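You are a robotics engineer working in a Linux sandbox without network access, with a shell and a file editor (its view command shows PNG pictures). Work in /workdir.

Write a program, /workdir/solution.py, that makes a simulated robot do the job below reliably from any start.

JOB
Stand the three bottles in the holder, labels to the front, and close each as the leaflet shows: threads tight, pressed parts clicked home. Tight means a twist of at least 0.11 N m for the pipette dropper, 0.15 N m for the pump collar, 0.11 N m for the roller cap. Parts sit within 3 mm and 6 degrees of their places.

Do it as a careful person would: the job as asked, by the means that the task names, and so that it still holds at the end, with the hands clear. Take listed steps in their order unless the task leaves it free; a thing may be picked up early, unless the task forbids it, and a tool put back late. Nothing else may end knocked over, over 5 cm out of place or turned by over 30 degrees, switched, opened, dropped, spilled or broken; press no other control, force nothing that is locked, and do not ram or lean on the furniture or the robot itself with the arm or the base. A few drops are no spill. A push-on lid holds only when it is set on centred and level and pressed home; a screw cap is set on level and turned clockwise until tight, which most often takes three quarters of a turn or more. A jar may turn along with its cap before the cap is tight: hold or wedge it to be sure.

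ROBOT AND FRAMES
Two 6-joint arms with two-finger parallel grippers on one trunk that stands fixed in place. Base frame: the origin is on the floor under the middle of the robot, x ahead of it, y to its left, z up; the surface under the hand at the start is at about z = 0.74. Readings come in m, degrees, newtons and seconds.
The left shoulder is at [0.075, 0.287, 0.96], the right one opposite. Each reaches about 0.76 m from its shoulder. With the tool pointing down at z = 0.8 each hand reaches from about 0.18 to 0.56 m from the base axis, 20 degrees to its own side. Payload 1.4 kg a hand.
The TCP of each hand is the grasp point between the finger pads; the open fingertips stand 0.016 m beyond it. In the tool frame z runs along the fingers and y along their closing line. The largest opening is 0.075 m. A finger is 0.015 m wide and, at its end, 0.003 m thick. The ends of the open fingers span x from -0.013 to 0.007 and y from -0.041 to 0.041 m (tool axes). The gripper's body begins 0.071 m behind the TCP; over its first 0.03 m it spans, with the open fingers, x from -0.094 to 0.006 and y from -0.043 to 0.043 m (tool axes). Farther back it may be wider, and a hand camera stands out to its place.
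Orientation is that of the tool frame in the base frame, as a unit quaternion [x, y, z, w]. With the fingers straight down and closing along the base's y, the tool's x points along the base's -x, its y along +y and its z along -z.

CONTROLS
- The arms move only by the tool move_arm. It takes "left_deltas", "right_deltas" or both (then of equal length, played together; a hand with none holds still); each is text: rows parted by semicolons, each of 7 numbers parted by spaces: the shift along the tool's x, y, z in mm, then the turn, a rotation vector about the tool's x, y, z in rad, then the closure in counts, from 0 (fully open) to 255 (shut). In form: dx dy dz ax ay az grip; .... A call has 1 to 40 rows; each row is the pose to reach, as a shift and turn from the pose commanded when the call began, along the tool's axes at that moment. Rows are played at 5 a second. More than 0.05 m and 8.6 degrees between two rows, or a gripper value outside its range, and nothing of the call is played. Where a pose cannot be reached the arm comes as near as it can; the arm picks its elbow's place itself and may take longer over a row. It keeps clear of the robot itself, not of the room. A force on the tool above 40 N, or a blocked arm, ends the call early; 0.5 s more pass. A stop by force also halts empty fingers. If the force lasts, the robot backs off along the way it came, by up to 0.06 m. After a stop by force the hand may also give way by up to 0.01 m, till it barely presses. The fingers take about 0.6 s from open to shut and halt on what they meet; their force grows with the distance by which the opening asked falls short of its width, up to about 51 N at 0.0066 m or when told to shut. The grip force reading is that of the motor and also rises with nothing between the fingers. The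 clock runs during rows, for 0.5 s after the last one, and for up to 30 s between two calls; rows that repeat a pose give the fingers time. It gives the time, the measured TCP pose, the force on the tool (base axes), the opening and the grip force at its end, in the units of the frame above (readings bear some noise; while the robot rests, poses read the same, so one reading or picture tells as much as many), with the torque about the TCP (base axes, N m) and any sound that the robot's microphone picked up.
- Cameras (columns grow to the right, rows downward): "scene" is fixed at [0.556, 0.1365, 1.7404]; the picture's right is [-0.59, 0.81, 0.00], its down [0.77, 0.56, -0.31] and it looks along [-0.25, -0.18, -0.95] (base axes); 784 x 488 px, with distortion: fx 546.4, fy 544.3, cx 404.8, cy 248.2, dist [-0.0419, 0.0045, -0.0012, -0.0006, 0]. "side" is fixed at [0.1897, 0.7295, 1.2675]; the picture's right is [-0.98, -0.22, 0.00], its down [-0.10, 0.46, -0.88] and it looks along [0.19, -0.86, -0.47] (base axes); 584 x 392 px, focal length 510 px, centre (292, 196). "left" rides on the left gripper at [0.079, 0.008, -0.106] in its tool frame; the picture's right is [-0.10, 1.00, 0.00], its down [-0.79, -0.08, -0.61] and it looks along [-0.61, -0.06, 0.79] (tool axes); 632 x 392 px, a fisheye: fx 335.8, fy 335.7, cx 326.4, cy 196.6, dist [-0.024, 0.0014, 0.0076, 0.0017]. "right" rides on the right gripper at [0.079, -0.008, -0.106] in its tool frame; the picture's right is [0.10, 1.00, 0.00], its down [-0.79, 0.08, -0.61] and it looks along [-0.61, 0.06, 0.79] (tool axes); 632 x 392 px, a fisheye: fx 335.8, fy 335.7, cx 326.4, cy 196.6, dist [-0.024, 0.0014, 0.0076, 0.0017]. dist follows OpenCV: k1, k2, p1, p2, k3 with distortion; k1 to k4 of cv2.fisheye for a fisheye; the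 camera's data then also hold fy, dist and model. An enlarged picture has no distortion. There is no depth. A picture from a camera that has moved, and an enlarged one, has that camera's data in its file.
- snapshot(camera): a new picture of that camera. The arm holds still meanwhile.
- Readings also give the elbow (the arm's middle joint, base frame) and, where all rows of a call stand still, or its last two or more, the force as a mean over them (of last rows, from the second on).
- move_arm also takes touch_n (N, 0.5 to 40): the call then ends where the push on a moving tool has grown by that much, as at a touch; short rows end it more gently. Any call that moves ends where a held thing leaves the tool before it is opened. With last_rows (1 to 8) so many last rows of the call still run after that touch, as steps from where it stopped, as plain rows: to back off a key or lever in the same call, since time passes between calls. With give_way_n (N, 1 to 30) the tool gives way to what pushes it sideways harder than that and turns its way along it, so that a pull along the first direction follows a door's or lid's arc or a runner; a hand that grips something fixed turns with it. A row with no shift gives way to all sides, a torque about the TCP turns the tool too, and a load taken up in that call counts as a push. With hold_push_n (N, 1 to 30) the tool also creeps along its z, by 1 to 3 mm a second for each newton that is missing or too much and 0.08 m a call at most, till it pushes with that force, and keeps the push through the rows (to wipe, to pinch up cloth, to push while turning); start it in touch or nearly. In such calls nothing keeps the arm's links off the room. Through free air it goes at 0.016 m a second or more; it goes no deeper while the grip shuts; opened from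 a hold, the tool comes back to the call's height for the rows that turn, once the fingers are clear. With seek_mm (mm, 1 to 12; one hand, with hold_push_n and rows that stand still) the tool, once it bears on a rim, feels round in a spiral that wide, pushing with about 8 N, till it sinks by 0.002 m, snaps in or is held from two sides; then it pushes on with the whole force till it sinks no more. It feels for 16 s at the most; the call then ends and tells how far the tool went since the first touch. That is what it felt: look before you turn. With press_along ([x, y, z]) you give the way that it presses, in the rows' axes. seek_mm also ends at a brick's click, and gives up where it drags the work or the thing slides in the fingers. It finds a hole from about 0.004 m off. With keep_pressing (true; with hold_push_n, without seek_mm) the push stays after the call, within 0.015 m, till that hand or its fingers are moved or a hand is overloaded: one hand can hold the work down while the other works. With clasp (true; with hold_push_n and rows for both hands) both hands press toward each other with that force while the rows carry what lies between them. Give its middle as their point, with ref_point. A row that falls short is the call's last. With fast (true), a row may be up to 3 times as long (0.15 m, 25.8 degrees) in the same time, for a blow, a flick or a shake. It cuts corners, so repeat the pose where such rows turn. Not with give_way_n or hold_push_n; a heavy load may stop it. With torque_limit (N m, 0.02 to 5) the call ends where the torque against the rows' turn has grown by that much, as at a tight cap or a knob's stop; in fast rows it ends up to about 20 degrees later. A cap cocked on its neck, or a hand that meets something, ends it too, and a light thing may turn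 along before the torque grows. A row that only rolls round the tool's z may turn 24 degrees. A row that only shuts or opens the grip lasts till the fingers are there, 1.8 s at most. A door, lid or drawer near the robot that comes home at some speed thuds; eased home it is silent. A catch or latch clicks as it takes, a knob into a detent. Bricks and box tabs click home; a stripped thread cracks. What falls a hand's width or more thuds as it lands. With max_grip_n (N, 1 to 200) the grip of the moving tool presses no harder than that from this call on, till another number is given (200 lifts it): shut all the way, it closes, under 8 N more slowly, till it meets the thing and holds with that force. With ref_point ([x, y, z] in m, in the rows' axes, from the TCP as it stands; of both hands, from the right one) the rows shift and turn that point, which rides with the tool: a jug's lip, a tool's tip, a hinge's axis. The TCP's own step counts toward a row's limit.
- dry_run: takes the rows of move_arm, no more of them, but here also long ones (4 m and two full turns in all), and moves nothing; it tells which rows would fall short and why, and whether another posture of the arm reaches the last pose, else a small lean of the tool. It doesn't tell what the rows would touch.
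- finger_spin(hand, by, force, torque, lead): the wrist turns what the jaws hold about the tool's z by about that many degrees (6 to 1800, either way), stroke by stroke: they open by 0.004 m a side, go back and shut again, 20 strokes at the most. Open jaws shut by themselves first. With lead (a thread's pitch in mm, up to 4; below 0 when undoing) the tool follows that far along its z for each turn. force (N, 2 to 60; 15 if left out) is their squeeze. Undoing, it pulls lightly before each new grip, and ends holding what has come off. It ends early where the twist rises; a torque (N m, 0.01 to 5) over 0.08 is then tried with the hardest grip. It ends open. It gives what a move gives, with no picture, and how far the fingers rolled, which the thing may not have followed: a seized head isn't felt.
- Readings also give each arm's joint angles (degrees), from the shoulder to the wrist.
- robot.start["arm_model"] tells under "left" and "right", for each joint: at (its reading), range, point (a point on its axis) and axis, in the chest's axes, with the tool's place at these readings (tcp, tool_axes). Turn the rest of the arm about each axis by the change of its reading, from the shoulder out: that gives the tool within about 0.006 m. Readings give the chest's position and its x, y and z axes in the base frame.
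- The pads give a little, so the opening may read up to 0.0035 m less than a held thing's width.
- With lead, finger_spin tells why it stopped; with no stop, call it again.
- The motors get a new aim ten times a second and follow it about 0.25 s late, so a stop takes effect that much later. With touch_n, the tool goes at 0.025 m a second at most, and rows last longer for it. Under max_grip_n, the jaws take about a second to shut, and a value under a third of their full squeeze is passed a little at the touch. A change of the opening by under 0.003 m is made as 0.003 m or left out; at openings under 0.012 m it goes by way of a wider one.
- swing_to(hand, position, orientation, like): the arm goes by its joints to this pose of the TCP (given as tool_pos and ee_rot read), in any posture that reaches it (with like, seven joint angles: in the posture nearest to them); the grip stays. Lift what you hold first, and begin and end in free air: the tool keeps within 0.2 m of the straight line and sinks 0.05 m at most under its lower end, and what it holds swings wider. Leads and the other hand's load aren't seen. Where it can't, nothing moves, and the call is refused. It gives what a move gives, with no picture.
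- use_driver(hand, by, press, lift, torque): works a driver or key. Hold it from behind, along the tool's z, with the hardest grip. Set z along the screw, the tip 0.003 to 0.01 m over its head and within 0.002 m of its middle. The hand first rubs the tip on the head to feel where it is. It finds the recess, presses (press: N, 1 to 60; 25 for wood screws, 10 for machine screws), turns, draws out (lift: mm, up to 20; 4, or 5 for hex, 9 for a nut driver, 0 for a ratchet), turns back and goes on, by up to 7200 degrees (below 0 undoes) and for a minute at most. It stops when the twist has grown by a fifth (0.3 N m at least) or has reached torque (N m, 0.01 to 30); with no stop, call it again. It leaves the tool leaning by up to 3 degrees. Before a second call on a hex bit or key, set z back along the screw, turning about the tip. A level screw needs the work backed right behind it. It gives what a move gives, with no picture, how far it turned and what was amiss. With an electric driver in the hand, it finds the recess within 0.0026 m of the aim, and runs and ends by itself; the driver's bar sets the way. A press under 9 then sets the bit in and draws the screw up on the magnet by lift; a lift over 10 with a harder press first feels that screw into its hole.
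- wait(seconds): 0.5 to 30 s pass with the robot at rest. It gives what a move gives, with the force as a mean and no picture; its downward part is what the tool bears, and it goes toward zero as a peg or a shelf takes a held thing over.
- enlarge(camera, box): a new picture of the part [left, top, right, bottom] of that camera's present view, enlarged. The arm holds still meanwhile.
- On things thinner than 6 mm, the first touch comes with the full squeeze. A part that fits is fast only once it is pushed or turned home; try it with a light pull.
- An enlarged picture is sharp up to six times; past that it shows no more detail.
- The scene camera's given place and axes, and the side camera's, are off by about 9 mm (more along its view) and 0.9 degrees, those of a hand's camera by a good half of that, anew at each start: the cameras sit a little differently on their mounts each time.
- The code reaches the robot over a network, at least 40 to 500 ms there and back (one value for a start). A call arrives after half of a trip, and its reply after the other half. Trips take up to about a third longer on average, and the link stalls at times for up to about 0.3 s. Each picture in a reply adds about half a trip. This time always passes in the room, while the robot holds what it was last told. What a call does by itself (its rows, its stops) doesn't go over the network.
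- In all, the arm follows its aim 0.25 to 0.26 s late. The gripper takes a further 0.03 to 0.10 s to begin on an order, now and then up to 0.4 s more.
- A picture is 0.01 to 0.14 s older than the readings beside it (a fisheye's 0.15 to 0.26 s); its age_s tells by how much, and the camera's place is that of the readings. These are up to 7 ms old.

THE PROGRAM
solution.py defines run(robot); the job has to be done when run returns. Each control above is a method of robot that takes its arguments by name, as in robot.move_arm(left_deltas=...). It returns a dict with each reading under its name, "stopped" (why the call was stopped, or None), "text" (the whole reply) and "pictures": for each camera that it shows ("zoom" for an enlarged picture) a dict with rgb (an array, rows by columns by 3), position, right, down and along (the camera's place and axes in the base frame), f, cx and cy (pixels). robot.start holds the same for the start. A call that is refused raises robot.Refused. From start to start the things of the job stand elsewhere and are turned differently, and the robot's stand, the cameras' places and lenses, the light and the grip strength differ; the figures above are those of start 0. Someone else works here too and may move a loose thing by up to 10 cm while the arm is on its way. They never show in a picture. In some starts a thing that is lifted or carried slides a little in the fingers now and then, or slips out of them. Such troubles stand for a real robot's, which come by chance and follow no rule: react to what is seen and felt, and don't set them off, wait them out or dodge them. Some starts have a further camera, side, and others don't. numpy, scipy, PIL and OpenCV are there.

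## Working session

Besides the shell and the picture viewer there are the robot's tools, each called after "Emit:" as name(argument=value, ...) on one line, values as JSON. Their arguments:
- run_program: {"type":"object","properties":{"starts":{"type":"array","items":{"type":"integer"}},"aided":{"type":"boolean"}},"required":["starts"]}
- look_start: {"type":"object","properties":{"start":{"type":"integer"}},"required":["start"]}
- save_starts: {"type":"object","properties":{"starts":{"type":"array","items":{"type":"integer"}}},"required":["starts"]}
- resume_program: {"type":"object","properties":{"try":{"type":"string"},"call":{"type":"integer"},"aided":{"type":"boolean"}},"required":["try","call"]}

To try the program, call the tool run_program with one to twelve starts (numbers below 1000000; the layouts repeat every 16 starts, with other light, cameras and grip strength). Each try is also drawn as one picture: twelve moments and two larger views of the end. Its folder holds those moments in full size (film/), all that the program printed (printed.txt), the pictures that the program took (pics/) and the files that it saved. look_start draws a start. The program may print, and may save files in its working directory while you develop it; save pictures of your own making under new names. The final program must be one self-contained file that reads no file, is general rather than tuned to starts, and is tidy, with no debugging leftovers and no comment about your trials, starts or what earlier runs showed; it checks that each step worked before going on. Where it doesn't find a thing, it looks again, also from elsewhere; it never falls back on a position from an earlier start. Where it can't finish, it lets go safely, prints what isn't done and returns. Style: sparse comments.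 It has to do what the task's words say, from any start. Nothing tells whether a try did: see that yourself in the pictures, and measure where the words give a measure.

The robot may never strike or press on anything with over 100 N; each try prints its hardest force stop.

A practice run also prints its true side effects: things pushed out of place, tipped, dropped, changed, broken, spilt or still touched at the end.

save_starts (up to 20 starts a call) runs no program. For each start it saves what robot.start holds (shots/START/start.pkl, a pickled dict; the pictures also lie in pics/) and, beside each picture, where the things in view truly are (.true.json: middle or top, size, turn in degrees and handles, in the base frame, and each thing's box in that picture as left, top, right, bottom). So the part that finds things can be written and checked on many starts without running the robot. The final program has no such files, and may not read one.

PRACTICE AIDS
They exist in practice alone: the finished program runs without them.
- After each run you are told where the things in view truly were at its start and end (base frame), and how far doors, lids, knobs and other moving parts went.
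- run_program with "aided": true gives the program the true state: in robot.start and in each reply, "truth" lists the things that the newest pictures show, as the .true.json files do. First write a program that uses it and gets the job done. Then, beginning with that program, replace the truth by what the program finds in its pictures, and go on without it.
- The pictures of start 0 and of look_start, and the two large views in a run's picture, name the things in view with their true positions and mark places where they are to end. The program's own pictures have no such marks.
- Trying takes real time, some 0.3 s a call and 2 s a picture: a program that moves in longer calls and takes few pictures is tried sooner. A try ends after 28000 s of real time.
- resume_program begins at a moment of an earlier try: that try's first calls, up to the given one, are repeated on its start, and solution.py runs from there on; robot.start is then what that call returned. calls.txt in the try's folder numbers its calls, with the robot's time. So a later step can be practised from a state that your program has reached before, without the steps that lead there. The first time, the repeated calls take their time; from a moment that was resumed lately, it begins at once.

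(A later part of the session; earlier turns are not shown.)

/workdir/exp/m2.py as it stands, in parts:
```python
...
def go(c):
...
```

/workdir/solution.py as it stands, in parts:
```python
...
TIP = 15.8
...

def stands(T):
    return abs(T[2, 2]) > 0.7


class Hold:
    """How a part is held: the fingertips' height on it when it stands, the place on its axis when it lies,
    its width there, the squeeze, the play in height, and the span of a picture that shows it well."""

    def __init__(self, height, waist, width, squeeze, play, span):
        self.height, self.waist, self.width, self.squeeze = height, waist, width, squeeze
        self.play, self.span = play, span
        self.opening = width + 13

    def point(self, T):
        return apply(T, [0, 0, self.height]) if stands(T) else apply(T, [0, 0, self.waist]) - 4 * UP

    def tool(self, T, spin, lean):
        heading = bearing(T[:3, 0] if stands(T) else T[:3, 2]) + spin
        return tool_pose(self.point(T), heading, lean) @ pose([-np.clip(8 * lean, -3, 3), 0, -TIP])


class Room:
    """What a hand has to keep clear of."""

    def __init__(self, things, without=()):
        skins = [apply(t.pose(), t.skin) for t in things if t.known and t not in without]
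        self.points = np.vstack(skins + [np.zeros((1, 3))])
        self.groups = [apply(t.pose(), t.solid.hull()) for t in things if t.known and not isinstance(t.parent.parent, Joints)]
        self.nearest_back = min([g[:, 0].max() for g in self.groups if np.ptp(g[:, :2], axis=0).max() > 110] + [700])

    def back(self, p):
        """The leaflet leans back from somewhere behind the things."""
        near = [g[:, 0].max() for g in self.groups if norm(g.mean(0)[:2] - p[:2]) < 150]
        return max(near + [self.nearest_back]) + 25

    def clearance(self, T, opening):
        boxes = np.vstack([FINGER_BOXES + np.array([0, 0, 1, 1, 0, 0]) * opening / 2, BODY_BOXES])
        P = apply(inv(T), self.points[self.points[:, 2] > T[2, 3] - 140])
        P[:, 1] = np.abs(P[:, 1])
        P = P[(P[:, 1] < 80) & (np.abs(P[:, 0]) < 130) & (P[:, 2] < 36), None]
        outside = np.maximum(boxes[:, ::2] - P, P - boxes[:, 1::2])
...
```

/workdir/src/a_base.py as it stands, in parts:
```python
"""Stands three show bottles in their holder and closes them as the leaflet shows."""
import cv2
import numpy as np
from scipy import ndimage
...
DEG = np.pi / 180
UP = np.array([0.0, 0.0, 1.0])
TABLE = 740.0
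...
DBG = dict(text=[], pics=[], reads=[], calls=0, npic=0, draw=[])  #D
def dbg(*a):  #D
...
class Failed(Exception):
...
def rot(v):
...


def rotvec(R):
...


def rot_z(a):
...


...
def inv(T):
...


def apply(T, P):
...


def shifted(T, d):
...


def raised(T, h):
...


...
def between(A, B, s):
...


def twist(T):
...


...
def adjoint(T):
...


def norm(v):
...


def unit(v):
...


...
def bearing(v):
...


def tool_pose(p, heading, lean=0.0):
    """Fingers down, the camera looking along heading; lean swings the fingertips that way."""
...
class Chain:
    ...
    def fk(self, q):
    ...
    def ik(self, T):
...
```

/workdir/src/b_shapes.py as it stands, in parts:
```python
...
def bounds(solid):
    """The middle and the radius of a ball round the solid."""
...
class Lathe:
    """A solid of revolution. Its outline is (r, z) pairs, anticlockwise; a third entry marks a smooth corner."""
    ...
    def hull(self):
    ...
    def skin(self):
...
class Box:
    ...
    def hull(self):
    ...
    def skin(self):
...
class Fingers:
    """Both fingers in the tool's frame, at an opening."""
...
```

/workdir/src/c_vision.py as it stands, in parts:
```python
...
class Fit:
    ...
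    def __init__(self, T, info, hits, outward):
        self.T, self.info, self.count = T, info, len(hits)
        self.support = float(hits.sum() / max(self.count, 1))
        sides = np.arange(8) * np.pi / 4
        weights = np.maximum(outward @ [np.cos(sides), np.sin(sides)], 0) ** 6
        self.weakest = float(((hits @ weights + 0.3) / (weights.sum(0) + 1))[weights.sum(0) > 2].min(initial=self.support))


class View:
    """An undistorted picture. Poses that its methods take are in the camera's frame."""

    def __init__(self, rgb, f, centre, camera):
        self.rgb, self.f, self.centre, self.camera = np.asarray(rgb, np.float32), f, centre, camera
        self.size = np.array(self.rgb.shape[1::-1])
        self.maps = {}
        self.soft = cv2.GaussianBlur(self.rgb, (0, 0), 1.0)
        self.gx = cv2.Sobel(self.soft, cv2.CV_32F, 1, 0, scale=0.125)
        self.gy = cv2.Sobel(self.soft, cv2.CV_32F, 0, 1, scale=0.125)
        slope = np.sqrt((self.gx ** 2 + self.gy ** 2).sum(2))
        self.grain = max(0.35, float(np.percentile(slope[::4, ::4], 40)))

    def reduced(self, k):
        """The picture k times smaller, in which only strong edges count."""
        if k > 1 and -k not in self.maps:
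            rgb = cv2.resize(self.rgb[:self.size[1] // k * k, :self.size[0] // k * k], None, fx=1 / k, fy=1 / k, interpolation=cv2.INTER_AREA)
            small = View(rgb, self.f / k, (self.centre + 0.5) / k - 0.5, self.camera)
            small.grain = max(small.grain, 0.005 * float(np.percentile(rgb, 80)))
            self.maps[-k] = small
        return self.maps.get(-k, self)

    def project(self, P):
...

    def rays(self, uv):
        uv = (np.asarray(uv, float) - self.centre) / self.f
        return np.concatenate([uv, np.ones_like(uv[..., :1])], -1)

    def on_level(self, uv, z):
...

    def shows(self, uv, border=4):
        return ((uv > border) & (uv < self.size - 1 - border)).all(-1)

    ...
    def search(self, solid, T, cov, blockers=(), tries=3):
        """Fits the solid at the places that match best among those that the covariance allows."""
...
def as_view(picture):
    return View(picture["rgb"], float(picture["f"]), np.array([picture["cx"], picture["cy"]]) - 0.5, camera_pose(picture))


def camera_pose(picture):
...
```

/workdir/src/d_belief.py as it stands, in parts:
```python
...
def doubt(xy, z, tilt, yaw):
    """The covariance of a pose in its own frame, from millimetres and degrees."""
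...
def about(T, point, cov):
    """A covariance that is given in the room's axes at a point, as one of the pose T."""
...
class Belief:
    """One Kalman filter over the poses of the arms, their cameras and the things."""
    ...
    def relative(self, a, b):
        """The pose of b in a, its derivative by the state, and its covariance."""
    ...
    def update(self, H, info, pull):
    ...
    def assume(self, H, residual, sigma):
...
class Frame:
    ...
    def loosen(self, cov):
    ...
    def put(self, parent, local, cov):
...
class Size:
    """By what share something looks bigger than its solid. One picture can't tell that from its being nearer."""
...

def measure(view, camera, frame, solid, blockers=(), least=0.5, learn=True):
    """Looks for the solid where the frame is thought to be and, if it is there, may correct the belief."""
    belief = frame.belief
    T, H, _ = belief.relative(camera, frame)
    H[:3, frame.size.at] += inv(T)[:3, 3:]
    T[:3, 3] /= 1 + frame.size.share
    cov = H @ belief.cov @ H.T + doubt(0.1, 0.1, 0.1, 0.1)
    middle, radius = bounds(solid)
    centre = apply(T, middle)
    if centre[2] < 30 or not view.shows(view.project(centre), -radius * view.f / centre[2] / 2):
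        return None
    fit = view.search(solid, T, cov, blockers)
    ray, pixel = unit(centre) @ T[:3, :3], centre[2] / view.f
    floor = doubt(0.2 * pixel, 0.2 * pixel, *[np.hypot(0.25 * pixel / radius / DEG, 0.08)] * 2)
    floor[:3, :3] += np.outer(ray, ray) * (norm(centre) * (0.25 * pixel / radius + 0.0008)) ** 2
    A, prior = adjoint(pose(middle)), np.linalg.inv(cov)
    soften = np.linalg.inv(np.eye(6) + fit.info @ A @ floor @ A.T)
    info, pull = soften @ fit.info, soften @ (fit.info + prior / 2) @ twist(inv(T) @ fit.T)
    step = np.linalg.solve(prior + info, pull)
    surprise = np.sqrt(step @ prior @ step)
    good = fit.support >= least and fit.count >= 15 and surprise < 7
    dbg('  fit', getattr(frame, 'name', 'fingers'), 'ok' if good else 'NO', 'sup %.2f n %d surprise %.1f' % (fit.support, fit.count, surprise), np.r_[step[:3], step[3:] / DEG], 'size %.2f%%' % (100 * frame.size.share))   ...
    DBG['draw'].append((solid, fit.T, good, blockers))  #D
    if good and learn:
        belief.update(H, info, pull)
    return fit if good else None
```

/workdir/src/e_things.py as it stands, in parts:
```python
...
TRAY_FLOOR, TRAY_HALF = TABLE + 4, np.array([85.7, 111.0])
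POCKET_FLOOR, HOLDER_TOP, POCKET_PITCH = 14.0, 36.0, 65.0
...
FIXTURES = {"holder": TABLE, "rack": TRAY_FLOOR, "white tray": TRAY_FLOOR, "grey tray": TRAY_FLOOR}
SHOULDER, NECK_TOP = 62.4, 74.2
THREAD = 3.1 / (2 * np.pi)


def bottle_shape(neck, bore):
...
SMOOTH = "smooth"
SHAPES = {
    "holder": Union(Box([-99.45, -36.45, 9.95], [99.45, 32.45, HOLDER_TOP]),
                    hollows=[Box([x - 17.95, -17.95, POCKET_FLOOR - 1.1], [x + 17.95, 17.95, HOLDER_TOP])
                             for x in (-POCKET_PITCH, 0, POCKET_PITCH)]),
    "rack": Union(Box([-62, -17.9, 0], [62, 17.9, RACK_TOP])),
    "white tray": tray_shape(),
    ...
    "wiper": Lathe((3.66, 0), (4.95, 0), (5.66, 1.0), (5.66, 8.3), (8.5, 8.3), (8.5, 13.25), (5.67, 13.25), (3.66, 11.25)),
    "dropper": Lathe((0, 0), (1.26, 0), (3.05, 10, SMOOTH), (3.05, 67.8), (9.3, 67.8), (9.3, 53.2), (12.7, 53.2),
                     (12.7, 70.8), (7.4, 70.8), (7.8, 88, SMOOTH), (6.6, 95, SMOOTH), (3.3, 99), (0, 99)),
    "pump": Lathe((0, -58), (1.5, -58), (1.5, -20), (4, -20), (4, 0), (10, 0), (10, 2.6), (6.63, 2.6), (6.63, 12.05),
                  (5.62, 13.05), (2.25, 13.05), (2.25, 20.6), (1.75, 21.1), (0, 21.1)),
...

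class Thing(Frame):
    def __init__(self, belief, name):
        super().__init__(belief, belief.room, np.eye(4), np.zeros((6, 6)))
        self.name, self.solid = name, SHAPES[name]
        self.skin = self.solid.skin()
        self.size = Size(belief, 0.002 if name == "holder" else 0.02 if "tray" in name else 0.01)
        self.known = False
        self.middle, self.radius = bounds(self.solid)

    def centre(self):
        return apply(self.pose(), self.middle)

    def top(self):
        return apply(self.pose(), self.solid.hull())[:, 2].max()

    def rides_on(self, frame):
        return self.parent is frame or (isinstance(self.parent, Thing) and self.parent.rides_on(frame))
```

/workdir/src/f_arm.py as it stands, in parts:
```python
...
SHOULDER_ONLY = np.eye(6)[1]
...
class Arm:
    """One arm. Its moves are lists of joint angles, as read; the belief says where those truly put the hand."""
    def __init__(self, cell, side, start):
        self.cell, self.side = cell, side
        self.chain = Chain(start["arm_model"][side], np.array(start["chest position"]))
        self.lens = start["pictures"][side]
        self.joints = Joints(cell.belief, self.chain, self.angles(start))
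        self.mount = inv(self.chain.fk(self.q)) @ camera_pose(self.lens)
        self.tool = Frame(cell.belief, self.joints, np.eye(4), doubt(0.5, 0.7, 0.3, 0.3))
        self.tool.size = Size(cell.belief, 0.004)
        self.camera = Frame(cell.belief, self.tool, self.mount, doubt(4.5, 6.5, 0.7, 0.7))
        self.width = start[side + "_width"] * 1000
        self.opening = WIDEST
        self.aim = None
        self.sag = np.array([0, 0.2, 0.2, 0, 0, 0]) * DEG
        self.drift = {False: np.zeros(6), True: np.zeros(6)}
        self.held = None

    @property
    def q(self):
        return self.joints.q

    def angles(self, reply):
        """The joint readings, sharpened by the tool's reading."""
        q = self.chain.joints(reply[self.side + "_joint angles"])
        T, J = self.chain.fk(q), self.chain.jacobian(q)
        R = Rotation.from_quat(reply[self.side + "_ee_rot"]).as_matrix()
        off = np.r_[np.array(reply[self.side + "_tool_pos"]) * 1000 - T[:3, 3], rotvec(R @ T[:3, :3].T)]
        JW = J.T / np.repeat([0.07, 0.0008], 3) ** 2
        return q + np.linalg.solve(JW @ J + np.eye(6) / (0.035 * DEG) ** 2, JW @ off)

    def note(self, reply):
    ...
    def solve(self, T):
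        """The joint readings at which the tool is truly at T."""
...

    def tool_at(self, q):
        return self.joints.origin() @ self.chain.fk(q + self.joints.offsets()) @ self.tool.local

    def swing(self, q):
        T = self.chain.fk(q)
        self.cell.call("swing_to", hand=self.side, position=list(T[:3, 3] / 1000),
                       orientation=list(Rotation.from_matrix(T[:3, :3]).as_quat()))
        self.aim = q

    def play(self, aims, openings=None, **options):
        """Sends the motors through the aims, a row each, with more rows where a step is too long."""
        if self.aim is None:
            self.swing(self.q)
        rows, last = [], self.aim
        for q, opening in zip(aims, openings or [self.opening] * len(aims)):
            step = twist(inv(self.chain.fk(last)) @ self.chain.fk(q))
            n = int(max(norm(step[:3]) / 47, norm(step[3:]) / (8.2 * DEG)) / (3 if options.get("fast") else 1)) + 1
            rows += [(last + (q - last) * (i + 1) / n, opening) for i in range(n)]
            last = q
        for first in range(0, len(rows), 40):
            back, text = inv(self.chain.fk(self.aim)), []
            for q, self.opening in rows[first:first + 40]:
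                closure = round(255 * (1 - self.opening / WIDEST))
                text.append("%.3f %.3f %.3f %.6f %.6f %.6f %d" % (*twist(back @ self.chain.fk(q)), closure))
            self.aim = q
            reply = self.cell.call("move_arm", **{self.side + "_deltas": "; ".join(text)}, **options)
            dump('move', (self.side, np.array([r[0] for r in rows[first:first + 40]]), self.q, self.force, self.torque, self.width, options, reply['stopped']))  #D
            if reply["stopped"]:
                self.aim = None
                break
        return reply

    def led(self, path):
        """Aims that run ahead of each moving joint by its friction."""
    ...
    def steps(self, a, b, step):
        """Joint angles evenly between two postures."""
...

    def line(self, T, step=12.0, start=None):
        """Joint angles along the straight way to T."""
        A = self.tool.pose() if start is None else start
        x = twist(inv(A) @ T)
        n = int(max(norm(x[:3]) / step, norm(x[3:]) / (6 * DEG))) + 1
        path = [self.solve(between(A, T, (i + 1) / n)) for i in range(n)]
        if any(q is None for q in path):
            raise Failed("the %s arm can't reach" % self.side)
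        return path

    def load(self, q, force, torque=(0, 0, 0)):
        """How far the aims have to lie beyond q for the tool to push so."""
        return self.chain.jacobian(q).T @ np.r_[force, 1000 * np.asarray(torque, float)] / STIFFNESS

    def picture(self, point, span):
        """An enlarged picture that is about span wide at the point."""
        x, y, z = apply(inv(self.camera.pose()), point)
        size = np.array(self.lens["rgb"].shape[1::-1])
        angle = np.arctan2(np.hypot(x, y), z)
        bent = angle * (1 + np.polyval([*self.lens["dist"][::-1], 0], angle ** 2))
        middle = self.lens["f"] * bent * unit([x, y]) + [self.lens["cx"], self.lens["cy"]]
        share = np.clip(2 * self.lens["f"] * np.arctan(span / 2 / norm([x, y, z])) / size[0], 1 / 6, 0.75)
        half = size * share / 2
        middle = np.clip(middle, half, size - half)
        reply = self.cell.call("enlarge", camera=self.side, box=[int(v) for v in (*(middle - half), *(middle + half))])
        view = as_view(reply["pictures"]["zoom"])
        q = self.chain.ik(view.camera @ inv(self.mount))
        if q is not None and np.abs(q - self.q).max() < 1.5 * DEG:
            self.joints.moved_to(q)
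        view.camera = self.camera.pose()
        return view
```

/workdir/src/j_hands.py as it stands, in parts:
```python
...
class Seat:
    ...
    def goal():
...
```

View /workdir/v/a.jpg

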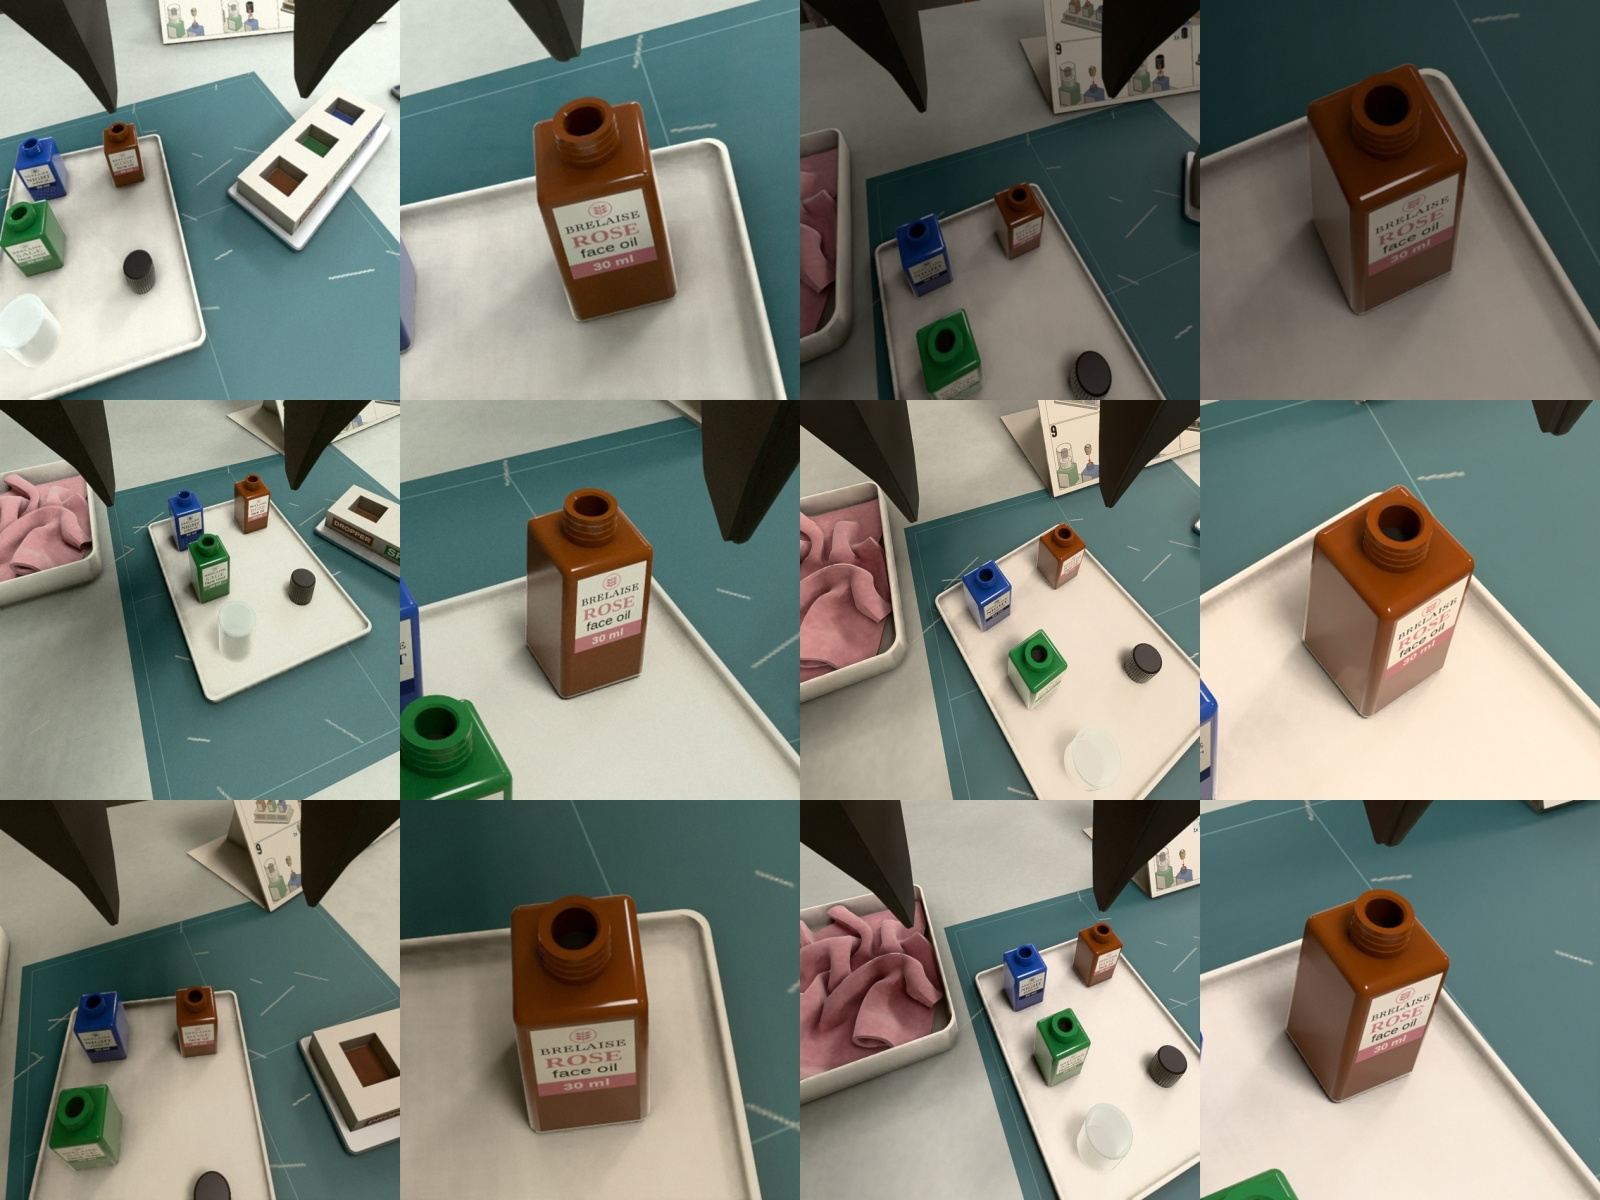

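```bash
cd /workdir && cp -r src /workdir/exp/src_ctx4
python3 - <<'E'
import sys; sys.path.insert(0,'/workdir')
from tools.ed import *
# vision: the camera's pose is no longer kept in the view
sub('src/c_vision.py','''    def __init__(self, rgb, f, centre, camera):
        self.rgb, self.f, self.centre, self.camera = np.asarray(rgb, np.float32), f, centre, camera''','''    def __init__(self, rgb, f, centre):
        self.rgb, self.f, self.centre = np.asarray(rgb, np.float32), f, centre''')
sub('src/c_vision.py','''        slope = np.sqrt((self.gx ** 2 + self.gy ** 2).sum(2))
        self.grain = max(0.35, float(np.percentile(slope[::4, ::4], 40)))''','''        self.slope = np.sqrt((self.gx ** 2 + self.gy ** 2).sum(2))
        self.grain = max(0.35, float(np.percentile(self.slope[::4, ::4], 40)))''')
sub('src/c_vision.py','''            rgb = cv2.resize(self.rgb[:self.size[1] // k * k, :self.size[0] // k * k], None, fx=1 / k, fy=1 / k, interpolation=cv2.INTER_AREA)
            small = View(rgb, self.f / k, (self.centre + 0.5) / k - 0.5, self.camera)''','''            w, h = self.size // k
            rgb = self.rgb[:h * k, :w * k].reshape(h, k, w, k, 3).mean((1, 3))
            small = View(rgb, self.f / k, (self.centre + 0.5) / k - 0.5)''')
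cut('src/c_vision.py','    def rays(self, uv):','    def shows','''    def on_level(self, camera, uv, z):
        d = np.c_[(uv - self.centre) / self.f, np.ones(len(uv))] @ camera[:3, :3].T
        return camera[:3, 3] + d * (z - camera[2, 3]) / np.minimum(d[:, 2:], -1e-6)

''')
sub('src/c_vision.py',''' - 0.5, camera_pose(picture))''',''' - 0.5)''')
sub('src/c_vision.py','''        self.weakest = float(((hits @ weights + 0.3) / (weights.sum(0) + 1))[weights.sum(0) > 2].min(initial=self.support))''','''        shares = (hits @ weights + 0.3) / (weights.sum(0) + 1)
        self.weakest = float(shares[weights.sum(0) > 2].min(initial=self.support))''')
cut('src/d_belief.py','def measure(',None,'''class Sighting:
    """What a picture shows of a solid where its frame is thought to be, or may have slipped to."""

    def __init__(self, view, camera, frame, solid, blockers=(), slip=0.0):
        self.frame, self.slip, self.support, self.surprise = frame, slip, 0.0, 0.0
        T, H, _ = frame.belief.relative(camera, frame)
        H[:3, frame.size.at] += inv(T)[:3, 3:]
        T[:3, 3] /= 1 + frame.size.share
        cov = H @ frame.belief.cov @ H.T + doubt(0.1, 0.1, 0.1, 0.1) + slip
        middle, radius = bounds(solid)
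        centre = apply(T, middle)
        if centre[2] < 30 or not view.shows(view.project(centre), -radius * view.f / centre[2] / 2):
            return
        self.fit = fit = view.search(solid, T, cov, blockers)
        ray, pixel = unit(centre) @ T[:3, :3], centre[2] / view.f
        floor = doubt(0.2 * pixel, 0.2 * pixel, *[np.hypot(0.25 * pixel / radius / DEG, 0.08)] * 2)
        floor[:3, :3] += np.outer(ray, ray) * (norm(centre) * (0.25 * pixel / radius + 0.0008)) ** 2
        A, prior = adjoint(pose(middle)), np.linalg.inv(cov)
        soften = np.linalg.inv(np.eye(6) + fit.info @ A @ floor @ A.T)
        info, pull = soften @ fit.info, soften @ (fit.info + prior / 2) @ twist(inv(T) @ fit.T)
        step = np.linalg.solve(prior + info, pull)
        self.surprise, self.lesson = np.sqrt(step @ prior @ step), (H, info, pull)
        if fit.count >= 15 and self.surprise < 7:
            self.support = fit.support
        self.note = ('  fit', getattr(frame, 'name', 'fingers'), 'SLIP' * np.any(slip).item(), 'sup %.2f weak %.2f n %d surprise %.1f' % (fit.support, fit.weakest, fit.count, self.surprise), np.r_[step[:3], step[3:] / DEG], 'size %.1f%%' % (100 * frame.size.share))  #D
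        self.drawn = [solid, fit.T, False, blockers]; DBG['draw'].append(self.drawn)  #D

    def learn(self):
        self.drawn[2] = True; dbg(*self.note)  #D
        self.frame.loosen(self.slip)
        self.frame.belief.update(*self.lesson)
''')
sub('src/f_arm.py','''        view = as_view(reply["pictures"]["zoom"])
        q = self.chain.ik(view.camera @ inv(self.mount))''','''        q = self.chain.ik(camera_pose(reply["pictures"]["zoom"]) @ inv(self.mount))''')
sub('src/f_arm.py','''        view.camera = self.camera.pose()
        return view''','''        return as_view(reply["pictures"]["zoom"])''')
cut('src/f_arm.py','    def swing(self, q):','        rows, last = [], self.aim','''    def take_aim(self):
        """Rows count from the pose last commanded, which is unknown at the start and after a stop."""
        T = self.chain.fk(self.q)
        self.aim = self.q
        with suppress(Failed):
            self.cell.call("swing_to", hand=self.side, position=list(T[:3, 3] / 1000),
                           orientation=list(Rotation.from_matrix(T[:3, :3]).as_quat()))

    def play(self, aims, openings=None, **options):
        """Sends the motors through the aims, a row each, with more rows where a step is too long."""
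        if self.aim is None:
            self.take_aim()
''')
sub('src/f_arm.py','''                self.aim = None
                break
        return reply
''','''                self.aim = None
                raise Failed("the %s arm was stopped: %s" % (self.side, reply["stopped"]))
''')
sub('src/f_arm.py','''        self.held = None
''','''        self.grasp = None
        self.knows_fingers = False
''')
sub('src/f_arm.py','''    def angles(self, reply):''','''    @property
    def held(self):
        return self.grasp and self.grasp.part

    def angles(self, reply):''')
sub('src/f_arm.py','''    def tool_at(self, q):''','''    def reach(self, T):
        q = self.solve(T)
        if q is None or self.chain.room(q) < -6 * DEG:
            raise Failed("the %s arm can't reach" % self.side)
        return q

    def tool_at(self, q):''')
cut('src/f_arm.py','    def line(self','    def load(','''    def line(self, T, step=12.0):
        """Joint angles along the straight way to T."""
        A = self.tool.pose()
        x = twist(inv(A) @ T)
        n = int(max(norm(x[:3]) / step, norm(x[3:]) / (6 * DEG))) + 1
        return [self.reach(between(A, T, (i + 1) / n)) for i in range(n)]

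''')
sub('src/a_base.py','import cv2\n','from contextlib import suppress\n\nimport cv2\n')
cut('src/e_things.py','    "dropper": Lathe(','    "pump": Lathe','''    "dropper": Lathe((0, 0), (1.17, 0), (3.04, 10.15, SMOOTH), (3.04, 67.8), (10.7, 67.8), (10.7, 53.2), (12.8, 53.2),
                     (12.8, 70.45, SMOOTH), (12.0, 71.25), (7.0, 71.25), (7.8, 88.3, SMOOTH), (6.58, 96.3, SMOOTH),
                     (3.0, 99.3, SMOOTH), (0, 99.6)),
''')
sub('src/e_things.py','(1.5, -20), (4, -20), (4, 0)','(1.5, -20), (4.8, -20), (4.8, 0)')
cut('src/e_things.py','class Thing(Frame):',None,'''def stands(T):
    return T[2, 2] > 0.7


class Hold:
    """Where on its axis a part is held, from above or from the side; its width there, the squeeze,
    the play in the fingers' height, and how much worse it is than the best hold."""

    def __init__(self, height, width, squeeze, play=1.5, side=False, cost=0.0):
        self.height, self.width, self.squeeze, self.play = height, width, squeeze, play
        self.side, self.cost = side, cost
        self.opening = width + 13

    def pad(self, T):
        return apply(T, [0, 0, self.height])

    def tool(self, T, spin, lean):
        heading = bearing(T[:3, 2 if self.side else 0]) + spin
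        tips = self.pad(T) - self.side * min(4, 0.2 * self.width) * UP
        return tool_pose(tips, heading, lean) @ pose([-np.clip(8 * lean, -3, 3), 0, -TIP])


HOLDS = {
    "brown bottle": [Hold(66, 18, 35, 2.0), Hold(46, 34, 35, 2.5, True)],
    "green bottle": [Hold(66, 20, 35, 2.0), Hold(46, 34, 35, 2.5, True)],
    "blue bottle": [Hold(66, 16, 35, 2.0), Hold(46, 34, 35, 2.5, True)],
    "wiper": [Hold(9.4, 17, 35, 0.8), Hold(12, 17, 30, 1.2, True)],
    "dropper": [Hold(58, 25.4, 24, 2.0), Hold(62, 25.4, 30, 2.0, True), Hold(84, 15, 25, 1.5, True, 5.0)],
    "pump": [Hold(5, 13, 25), Hold(9, 13, 25, 1.2, True)],
    "collar": [Hold(4.5, 26, 26, 1.8), Hold(8, 26, 26, 2.0, True)],
    "button": [Hold(5, 14, 35), Hold(9, 14, 30, 1.2, True)],
    "cover": [Hold(33, 33, 30, 3.0), Hold(35, 33, 25, 2.5, True)],
    "ball": [Hold(10, 15, 35, 1.0), Hold(14, 15, 30, 1.2, True)],
    "cap": [Hold(17, 24, 24, 3.5), Hold(21, 24, 26, 2.0, True)],
}


class Thing(Frame):
    def __init__(self, belief, name):
        super().__init__(belief, belief.room, np.eye(4), np.zeros((6, 6)))
        self.name, self.solid = name, SHAPES[name]
        self.skin, self.hull = self.solid.skin(), self.solid.hull()
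        self.size = Size(belief, 0.002 if name == "holder" else 0.02 if "tray" in name else 0.01)
        self.middle, self.radius = bounds(self.solid)
        self.span = 2.1 * self.radius + 28
        self.known, self.last_seen, self.fastened = False, None, False
        self.faces = {0}

    def centre(self):
        return apply(self.pose(), self.middle)

    def top(self):
        return apply(self.pose(), self.hull)[:, 2].max()

    def bottom(self):
        return apply(self.pose(), self.hull)[:, 2].min()

    def points(self):
        return apply(self.pose(), self.skin)

    def holds(self):
        return [hold for hold in HOLDS[self.name] if hold.side != stands(self.pose())]

    def loose(self):
        return self.known and self.parent is self.belief.room and self.name not in FIXTURES

    def lose(self):
        self.known, self.last_seen, self.fastened = False, np.r_[self.centre()[:2], TABLE], False
        self.put(self.belief.room, self.pose(), np.zeros((6, 6)))


class Seat:
    """Where a part goes on its base. The other heights count from the seated part: at which it rests unfastened,
    at which it first meets the base, at which it is clear of it, and that of the lip that meets.
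    Play is how far off it may come down."""

    def __init__(self, base, place, rest, entry, clear, lip, play, keyed=False):
        self.base, self.local, self.keyed = base, pose(place), keyed
        self.rest, self.entry, self.clear, self.lip, self.play = rest, entry, clear, lip, play

    def pose(self, rise=0.0, turn=0.0):
        return self.base.pose() @ self.local @ pose([0, 0, rise], rot_z(turn))

    def mouth(self):
        return apply(self.pose(self.entry), [0, 0, self.lip])

    def offset(self, part):
        """Where the part's lip is, seen from where it is to be."""
        return apply(inv(self.pose()) @ part.pose(), [0, 0, self.lip]) - [0, 0, self.lip]

    def has(self, part):
        turn, off = rotvec(inv(self.pose()) @ part.pose()), self.offset(part)
        upright = self.pose()[:3, 2] @ part.pose()[:3, 2] > np.cos(15 * DEG)
        return (part.parent is self.base and upright and norm(off[:2]) < 6 and off[2] < max(self.entry - 3, 2.5)
                and not (self.keyed and abs(turn[2]) > 20 * DEG))

    def assume_height(self, part, height, sigma):
        T, H, _ = part.belief.relative(self.base, part)
        H = T[2:3, :3] @ adjoint(pose([0, 0, -self.lip]))[:3] @ H
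        part.belief.assume(H, [height - self.offset(part)[2]], [sigma])


BOTTLES = {"brown bottle": -POCKET_PITCH, "green bottle": 0.0, "blue bottle": POCKET_PITCH}
# The closures in the leaflet's order: the bottle, the seated part's height on it, then the seat's other measures.
CLOSURES = {
    "wiper": ("brown bottle", 66.0, 1.0, 8.2, 8.2, 0, 0.4),
    "dropper": ("brown bottle", 11.4, 5.5, 68, 68, 0, 1.0),
    "pump": ("green bottle", 74.0, 0.0, 58, 58, -58, 1.2),
    "collar": ("green bottle", 65.5, 5.5, 11, 30, 6, 0.45),
    "button": ("green bottle", 89.0, 1.0, 6.2, 6.2, 0, 0.4),
    "cover": ("green bottle", 62.3, 1.0, 17.5, 41, 0, 0.6),
    "ball": ("blue bottle", 66.0, 1.0, 8.2, 8.2, 0, 0.4),
    "cap": ("blue bottle", 62.7, 5.9, 18, 25.5, 0, 0.6),
}
PRESSED = ("wiper", "button", "cover", "ball")
# The twist that the wrist has to read, in N m: what the job asks, and a margin for the joint's friction.
SCREWED = {"dropper": 0.11 + 0.07, "collar": 0.15 + 0.07, "cap": 0.11 + 0.07}


def seat_of(things, name):
    if name in BOTTLES:
        depth = HOLDER_TOP - POCKET_FLOOR
        return Seat(things["holder"], [BOTTLES[name], 0, POCKET_FLOOR], 0, depth, depth, 0, 0.45, keyed=True)
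    bottle, height, *measures = CLOSURES[name]
    return Seat(things[bottle], [0, 0, height], *measures)
''')
sub('src/e_things.py','THREAD = 3.1 / (2 * np.pi)\n','THREAD = 3.1 / (2 * np.pi)\nTIP = 15.8\n')
E
cat > src/g_plan.py <<'E'
# ---------------------------------------------------------------- planning

SPINS = np.arange(36) * 10 * DEG
LEANS = np.array([-24, -17, -9, 0, 8, 15, 22, 28, 34, 40, 46]) * DEG

# The hand as boxes (x from, x to, y from, y to, z from, z to), with y to either side; a finger's y counts from its pad.
FINGER_BOXES = np.array([[-9, 6, 0, 3.5, 11, TIP], [-14, 6, 0, 4.5, 6, 11], [-23, 6, 0, 6.5, -4, 6],
                         [-32, 6, 0, 9, -14, -4], [-48, 7, 0, 16, -30, -14], [-70, 8, 0, 26, -55, -30]], float)
BODY_BOXES = np.array([[-100, 12, 0, 62, -135, -52], [-92, 4, 0, 48, -240, -135],
                       [60, 112, 0, 30, -142, -90], [0, 70, 0, 22, -150, -105]], float)
CORNERS = np.array([[x, y, z] for x in (0, 1) for y in (2, 3) for z in (4, 5)])


def hand_boxes(opening):
    return np.vstack([FINGER_BOXES + np.array([0, 0, 1, 1, 0, 0]) * opening / 2, BODY_BOXES])


def hand_corners(T, opening):
    corners = hand_boxes(opening)[:, CORNERS]
    return apply(T, np.concatenate([corners, corners * [1, -1, 1]], 1))


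class Room:
    """What a hand has to keep clear of: the things, the table, and the leaflet that leans back behind the things."""

    def __init__(self, things, without=()):
        resting = [t for t in things if t.known and not isinstance(t.parent.parent, Joints)]
        self.points = np.vstack([t.points() for t in resting if t not in without] + [np.zeros((1, 3))])
        self.backs = np.array([[*t.centre()[:2], apply(t.pose(), t.hull)[:, 0].max()] for t in resting] + [[0, 0, 0]])
        self.least_back = min([back for t, back in zip(resting, self.backs[:, 2]) if t.name in FIXTURES] + [700])

    def leaflet_gap(self, P):
        near = np.linalg.norm(self.backs[:, :2] - P[0, :2], axis=1) < 150
        foot = self.backs[near, 2].max(initial=self.least_back) + 25
        return (foot + 0.36 * (P[:, 2] - TABLE) - P[:, 0]).min()

    def clearance(self, T, opening):
        """The least gap round the hand, and the height of its body over the table."""
        boxes, corners = hand_boxes(opening), hand_corners(T, opening)
        P = apply(inv(T), self.points[self.points[:, 2] > corners[..., 2].min() - 9])
        P[:, 1] = np.abs(P[:, 1])
        P = P[(P[:, 1] < 72) & (np.abs(P[:, 0] - 6) < 116) & (P[:, 2] < 26), None]
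        outside = np.maximum(boxes[:, ::2] - P, P - boxes[:, 1::2])
        gaps = np.linalg.norm(np.maximum(outside, 0), axis=2) + np.minimum(outside.max(2), 0)
        tips, body = corners[:4, :, 2].min() - TABLE, corners[4:, :, 2].min() - TABLE
        return min(gaps.min(initial=20), tips + 2, body - 9, self.leaflet_gap(corners.reshape(-1, 3))), body


class Grasp:
    """An arm's hold on a part, with the hand's spin about the upright and its lean."""

    def __init__(self, arm, part, hold, spin, lean):
        self.arm, self.part, self.hold, self.spin, self.lean = arm, part, hold, spin, lean

    def tool(self, turn=0.0):
        return self.hold.tool(self.part.pose(), self.spin + turn, self.lean)

    def pad(self):
        return self.hold.pad(self.part.pose())


def strain(arm, T):
    """What it costs the arm to take a pose; without end if it can't."""
    q = arm.solve(T)
    room = -1 if q is None else arm.chain.room(q) / DEG
    return np.inf if room < 3 else 0.1 * max(0, 13 - room) + 0.25 * q[5] ** 2 + 0.3 * q[4] ** 2


def posture_cost(arm, room, T, opening, lift):
    cost = strain(arm, T)
    if np.isfinite(cost):
        cost = max(cost, strain(arm, raised(T, lift)))
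    if np.isfinite(cost):
        gap, body = room.clearance(T, opening)
        cost += np.inf if gap < -3 else 0.06 * max(0, 9 - gap) ** 2 + 8 * max(0, 1.5 - gap)
        cost += 0.0008 * max(0, 60 - body) ** 2
    return cost


def lean_cost(lean):
    return ((lean - 12 * DEG) / (17 * DEG)) ** 2


def spin_costs(arm, room, T, hold, lean, lift, spins=SPINS):
    return np.array([posture_cost(arm, room, hold.tool(T, spin, lean), hold.opening, lift) for spin in spins])


def seating_costs(arm, room, seat, hold, in_hand, turns):
    """What it costs to bring a part to its seat at each turn about its axis, and at what height it is let go.
    Held from the side, it may go in part way only."""
    highest = max(seat.rest, seat.entry - np.clip(0.6 * seat.entry, 4, 26))
    rises = np.linspace(seat.rest, highest, 2 + int((highest - seat.rest) / 15)) if hold.side else np.zeros(1)
    costs = np.array([[posture_cost(arm, room, seat.pose(rise, turn) @ inv(in_hand), hold.opening, seat.clear + 22 - rise)
                       + 0.08 * rise for turn in turns] for rise in rises])
    return costs.min(0), rises[costs.argmin(0)]


def seat_turns(seat, hold):
    return SPINS if not seat.keyed else SPINS[::9] if hold.side else SPINS[:1]


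def lift_for(part):
    return 14 + (max(0, part.parent.top() - part.bottom()) if isinstance(part.parent, Thing) else 0)


def rested(part, hold, spot, turn=0.0):
    """The part's pose when it is put down level, the way up that it is held, with its hold over the spot."""
    T = part.pose()
    R = rot_z(bearing(T[:3, 2])) @ rot([0, np.pi / 2, 0]) if hold.side else rot_z(bearing(T[:3, 0]))
    if hold.side:
        R = R @ rot_z(bearing((R.T @ T[:3, :3])[:, 0]))
    T = pose(R=rot_z(turn) @ R)
    return shifted(T, spot - [*hold.pad(T)[:2], apply(T, part.hull)[:, 2].min()])


def free_turns(room, part, hold, spot):
    others = cKDTree(room.points)
    return np.array([others.query(apply(rested(part, hold, spot, a), part.skin[::5]))[0].min() > 9 for a in SPINS])


def plan_carry(cell, part, without=(), aside=False):
    """The cost, the grasp to take a part with, and where to put it down if it doesn't go straight to its seat."""
    room, seat, T, lift = cell.room(part, *without), cell.seats[part.name], part.pose(), lift_for(part)
    ways = [(arm, hold, lean) for arm in cell.arms for hold in part.holds() for lean in LEANS if hold.side or lean > -0.2]
    here, there = np.full((2, len(ways), len(SPINS)), np.inf)
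    for i, (arm, hold, lean) in enumerate(ways):
        usable = [0, 18] if hold.side else slice(None)
        extra = (hold.cost + lean_cost(lean) * (0.3 if hold.side else 1)) / 2
        here[i, usable] = spin_costs(arm, room, T, hold, lean, lift, SPINS[usable]) + extra
        for s in usable if hold.side else [0]:
            in_hand = inv(hold.tool(T, SPINS[s], lean)) @ T
            if hold.side:
                there[i, s] = seating_costs(arm, room, seat, hold, in_hand, seat_turns(seat, hold))[0].min() + extra
            else:
                costs = seating_costs(arm, room, seat, hold, in_hand, SPINS)[0] + extra
                there[i] = costs if seat.keyed else costs.min()
    direct = here + there + (np.inf if aside else 0)
    best = direct.min(), direct.argmin(), None
    dbg('PLAN direct', part.name, best[0], 'here', here.min(), 'there', there.min())  #D
    relay = best[0] > 4 + here.min() + there.min() and (part.name != "pump" or not stands(T))
    for spot in cell.spots(part, not aside) if relay else ():
        free = {hold: free_turns(room, part, hold, spot) for hold in part.holds()}
        middle = np.full(here.shape, np.inf)
        for i, (arm, hold, lean) in enumerate(ways):
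            if free[hold].any() and np.isfinite(min(here[i].min(), there[i].min())):
                middle[i] = spin_costs(arm, room, rested(part, hold, spot), hold, lean, 14) + lean_cost(lean) / 2
        allowed = np.array([np.where(free[hold], 0, np.inf) for _, hold, _ in ways])
        for k in range(len(SPINS)):
            first, second = (ends + np.roll(middle, -k, 1) for ends in (here + allowed[:, k, None], there))
            cost = first.min() + second.min() + 4
            if cost < best[0]:
                best = cost, first.argmin(), (spot, SPINS[k])
    cost, (way, s), via = best[0], divmod(best[1], len(SPINS)), best[2]
    arm, hold, lean = ways[way]
    dbg('PLAN', part.name, cost, arm.side, 'h', hold.height, 'lean', lean / DEG, 'spin', SPINS[s] / DEG, 'via', via)  #D
    return cost, Grasp(arm, part, hold, SPINS[s], lean), via and rested(part, hold, *via)


def plan_leg(cell, part):
    """The next carry on a part's way to its seat. That may be to set aside a neighbour that is in the way."""
    cost, *leg = plan_carry(cell, part)
    mine = cKDTree(part.points())
    for other in cell.things.values():
        gap = mine.query(other.points())[0].min() if other.loose() and other is not part else np.inf
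        leans_on = gap < 3.5 and not stands(other.pose()) and other.centre()[2] > part.centre()[2]
        if leans_on or (gap < 20 and cost > 14 and plan_carry(cell, part, [other])[0] < cost - 10):
            price, *aside = plan_carry(cell, other, aside=True)
            if price < cost + 25 * leans_on:
                return aside
    if not np.isfinite(cost):
        raise Failed("no arm can take the %s to its place" % part.name)
    return leg


def plan_strokes(cell, part, most):
    """A grasp from above, and the sweep that turns the part farthest from there at little strain, up to most."""
    room, hold, best = cell.room(part), HOLDS[part.name][0], (np.inf,)
    for arm in cell.arms:
        for lean in LEANS[LEANS >= 0]:
            costs = spin_costs(arm, room, part.pose(), hold, lean, 30)
            for n in range(4, 1 + round(most / SPINS[1])) if most else [0]:
                cost = np.max([np.roll(costs, k) for k in range(n + 1)], 0) + lean_cost(lean) + 40 / (n + 1)
                if cost.min() < best[0]:
                    best = cost.min(), Grasp(arm, part, hold, SPINS[cost.argmin()], lean), n * SPINS[1]
    if len(best) == 1:
        raise Failed("no arm can fasten the %s" % part.name)
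    dbg('STROKES', part.name, best[0], best[1].arm.side, np.array([best[1].lean, best[1].spin, best[2]]) / DEG)  #D
    return best[1:]
E
cat > src/h_cell.py <<'E'
# ---------------------------------------------------------------- the cell

class Cell:
    """The robot and what is known of the things before it."""

    def __init__(self, robot):
        self.robot = robot
        self.belief = Belief()
        self.arms = [Arm(self, side, robot.start) for side in ("left", "right")]
        self.things = {name: Thing(self.belief, name) for name in SHAPES}
        self.seats = {name: seat_of(self.things, name) for name in HOLDS}
        self.holder = self.things["holder"]
        self.clicked = False

    def call(self, name, **arguments):
        try:
            reply = getattr(self.robot, name)(**arguments)
        except self.robot.Refused as refusal:
            raise Failed("%s was refused: %s" % (name, refusal))
        if reply.get("clock") is not None:
            for arm in self.arms:
                arm.note(reply)
        self.clicked |= any(word in reply["text"] for word in ("snap", "click"))
        return reply

    def known(self):
        return [thing for thing in self.things.values() if thing.known]

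    def trays(self):
        return [thing for thing in self.known() if "tray" in thing.name]

    def room(self, *without):
        return Room(self.things.values(), without)

    def in_tray(self, point, margin=0.0):
        return any((np.abs(apply(inv(t.pose()), point)[:2]) < TRAY_HALF - margin).all() for t in self.trays())

    def spots(self, part, own):
        """Roomy places in the trays to put a part down at, those near its seat first."""
        others, seat = cKDTree(self.room(part).points[:, :2]), self.seats[part.name].pose()[:3, 3]
        spots = [np.r_[part.centre()[:2], part.bottom()]] if own and part.loose() else []
        for tray in self.trays():
            grid = apply(tray.pose(), [[x, y, 0] for x in range(-48, 49, 16) for y in range(-72, 73, 16)])
            worth = np.minimum(others.query(grid[:, :2])[0], 42) - np.linalg.norm(grid - seat, axis=1) / 30
            for _ in range(3):
                spots.append(grid[worth.argmax()])
                worth[np.linalg.norm(grid - spots[-1], axis=1) < 45] = -np.inf
        return spots

    # Seeing

    def blockers(self, arm, but=None):
        back = inv(arm.camera.pose())
        things = [(t.solid, back @ t.pose()) for t in self.known() if t is not but]
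        return things + [(Fingers(arm.width, 0.6), inv(arm.camera.local))]

    def sight(self, view, arm, thing, slip=0.0):
        return Sighting(view, arm.camera, thing, thing.solid, self.blockers(arm, thing), slip)

    def slip(self, arm, thing):
        """How a thing may have moved unseen."""
        if thing is arm.held:
            in_hand = np.diag(np.array([4, 0.3, 4, 2 * DEG, 9 * DEG, 2 * DEG]) ** 2)
            return about(thing.local, np.array([0, 0, TIP - 3]), in_hand) + doubt(0, 0, 0, 7)
        if thing.name in FIXTURES:
            return doubt(4, 0, 0, 2)
        return about(thing.pose(), thing.centre(), doubt(4, 1.5, 5, 8) if thing.loose() else doubt(0.7, 2.5, 2, 1))

    def see(self, view, arm, thing, least=0.45):
        best = self.sight(view, arm, thing)
        if best.support < least + 0.15 or best.surprise > 3.5:
            moved = self.sight(view, arm, thing, self.slip(arm, thing))
            if moved.support > best.support + (0.08 if best.surprise < 3.5 else -0.02):
                best = moved
        if best.support >= least:
            best.learn()
        else: dbg('  NOT SEEN', thing.name, *getattr(best, 'note', ())[2:])  #D
        return best.support >= least

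    def look(self, arm, point, span, *things):
        view = arm.picture(point, span)
        return [self.see(view, arm, thing) for thing in things]

    def look_at_fingers(self, arm):
        if not arm.knows_fingers:
            view = arm.picture(apply(arm.tool.pose(), [0, 0, -15]), 200)
            sighting = Sighting(view, arm.camera, arm.tool, Fingers(arm.width))
            arm.knows_fingers = sighting.support > 0.6
            if arm.knows_fingers:
                sighting.learn()

    # Going about

    def hand_points(self, arm, q):
        T = arm.tool_at(q)
        held = [apply(T @ arm.held.local, arm.held.hull)] if arm.held else []
        return np.vstack([hand_corners(T, arm.opening).reshape(-1, 3), *held])

    def lifted(self, arm, q, level, straight=True):
        """The posture raised until all of the hand is above the level: straight up where the arm reaches."""
        rise = level - self.hand_points(arm, q)[:, 2].min()
        higher = arm.solve(raised(arm.tool_at(q), rise)) if straight and rise > 0 else None
        if higher is not None and arm.chain.room(higher) > 0:
            return higher
        for _ in range(60):
            if self.hand_points(arm, q)[:, 2].min() >= level:
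                break
            q = q - DEG * SHOULDER_ONLY
        return q

    def off_leaflet(self, arm, q, room):
        gap = room.leaflet_gap(self.hand_points(arm, q))
        nearer = arm.solve(shifted(arm.tool_at(q), [gap, 0, 0])) if gap < 0 else None
        return q if nearer is None or arm.chain.room(nearer) < 0 else nearer

    def travel(self, arm, goal, opening=None):
        """Goes up, across above all things, and down to the goal."""
        room = self.room()
        level = max([t.top() for t in self.known() if t is not arm.held] + [TABLE + 87]) + 14
        start, end = self.lifted(arm, arm.q, level), self.lifted(arm, goal, level)
        across = [self.off_leaflet(arm, self.lifted(arm, q, level - 2, False), room) for q in arm.steps(start, end, 34)]
        up, down = arm.steps(arm.q, start, 24), arm.steps(end, goal, 20)
        aims = arm.led(up + across + down + [goal])
        arm.play(aims, [arm.opening] * len(up) + [opening or arm.opening] * (len(aims) - len(up)))

    def park(self, arm):
        q = np.array([np.sign(arm.chain.base[1]) * 32, 0, 8, -98, 0, 0]) * DEG
        if np.abs(arm.q - q).max() > 4 * DEG:
            self.travel(arm, q)

    def make_way(self, arm):
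        self.park(self.arms[arm is self.arms[0]])
E
```

```text
(no output)
```

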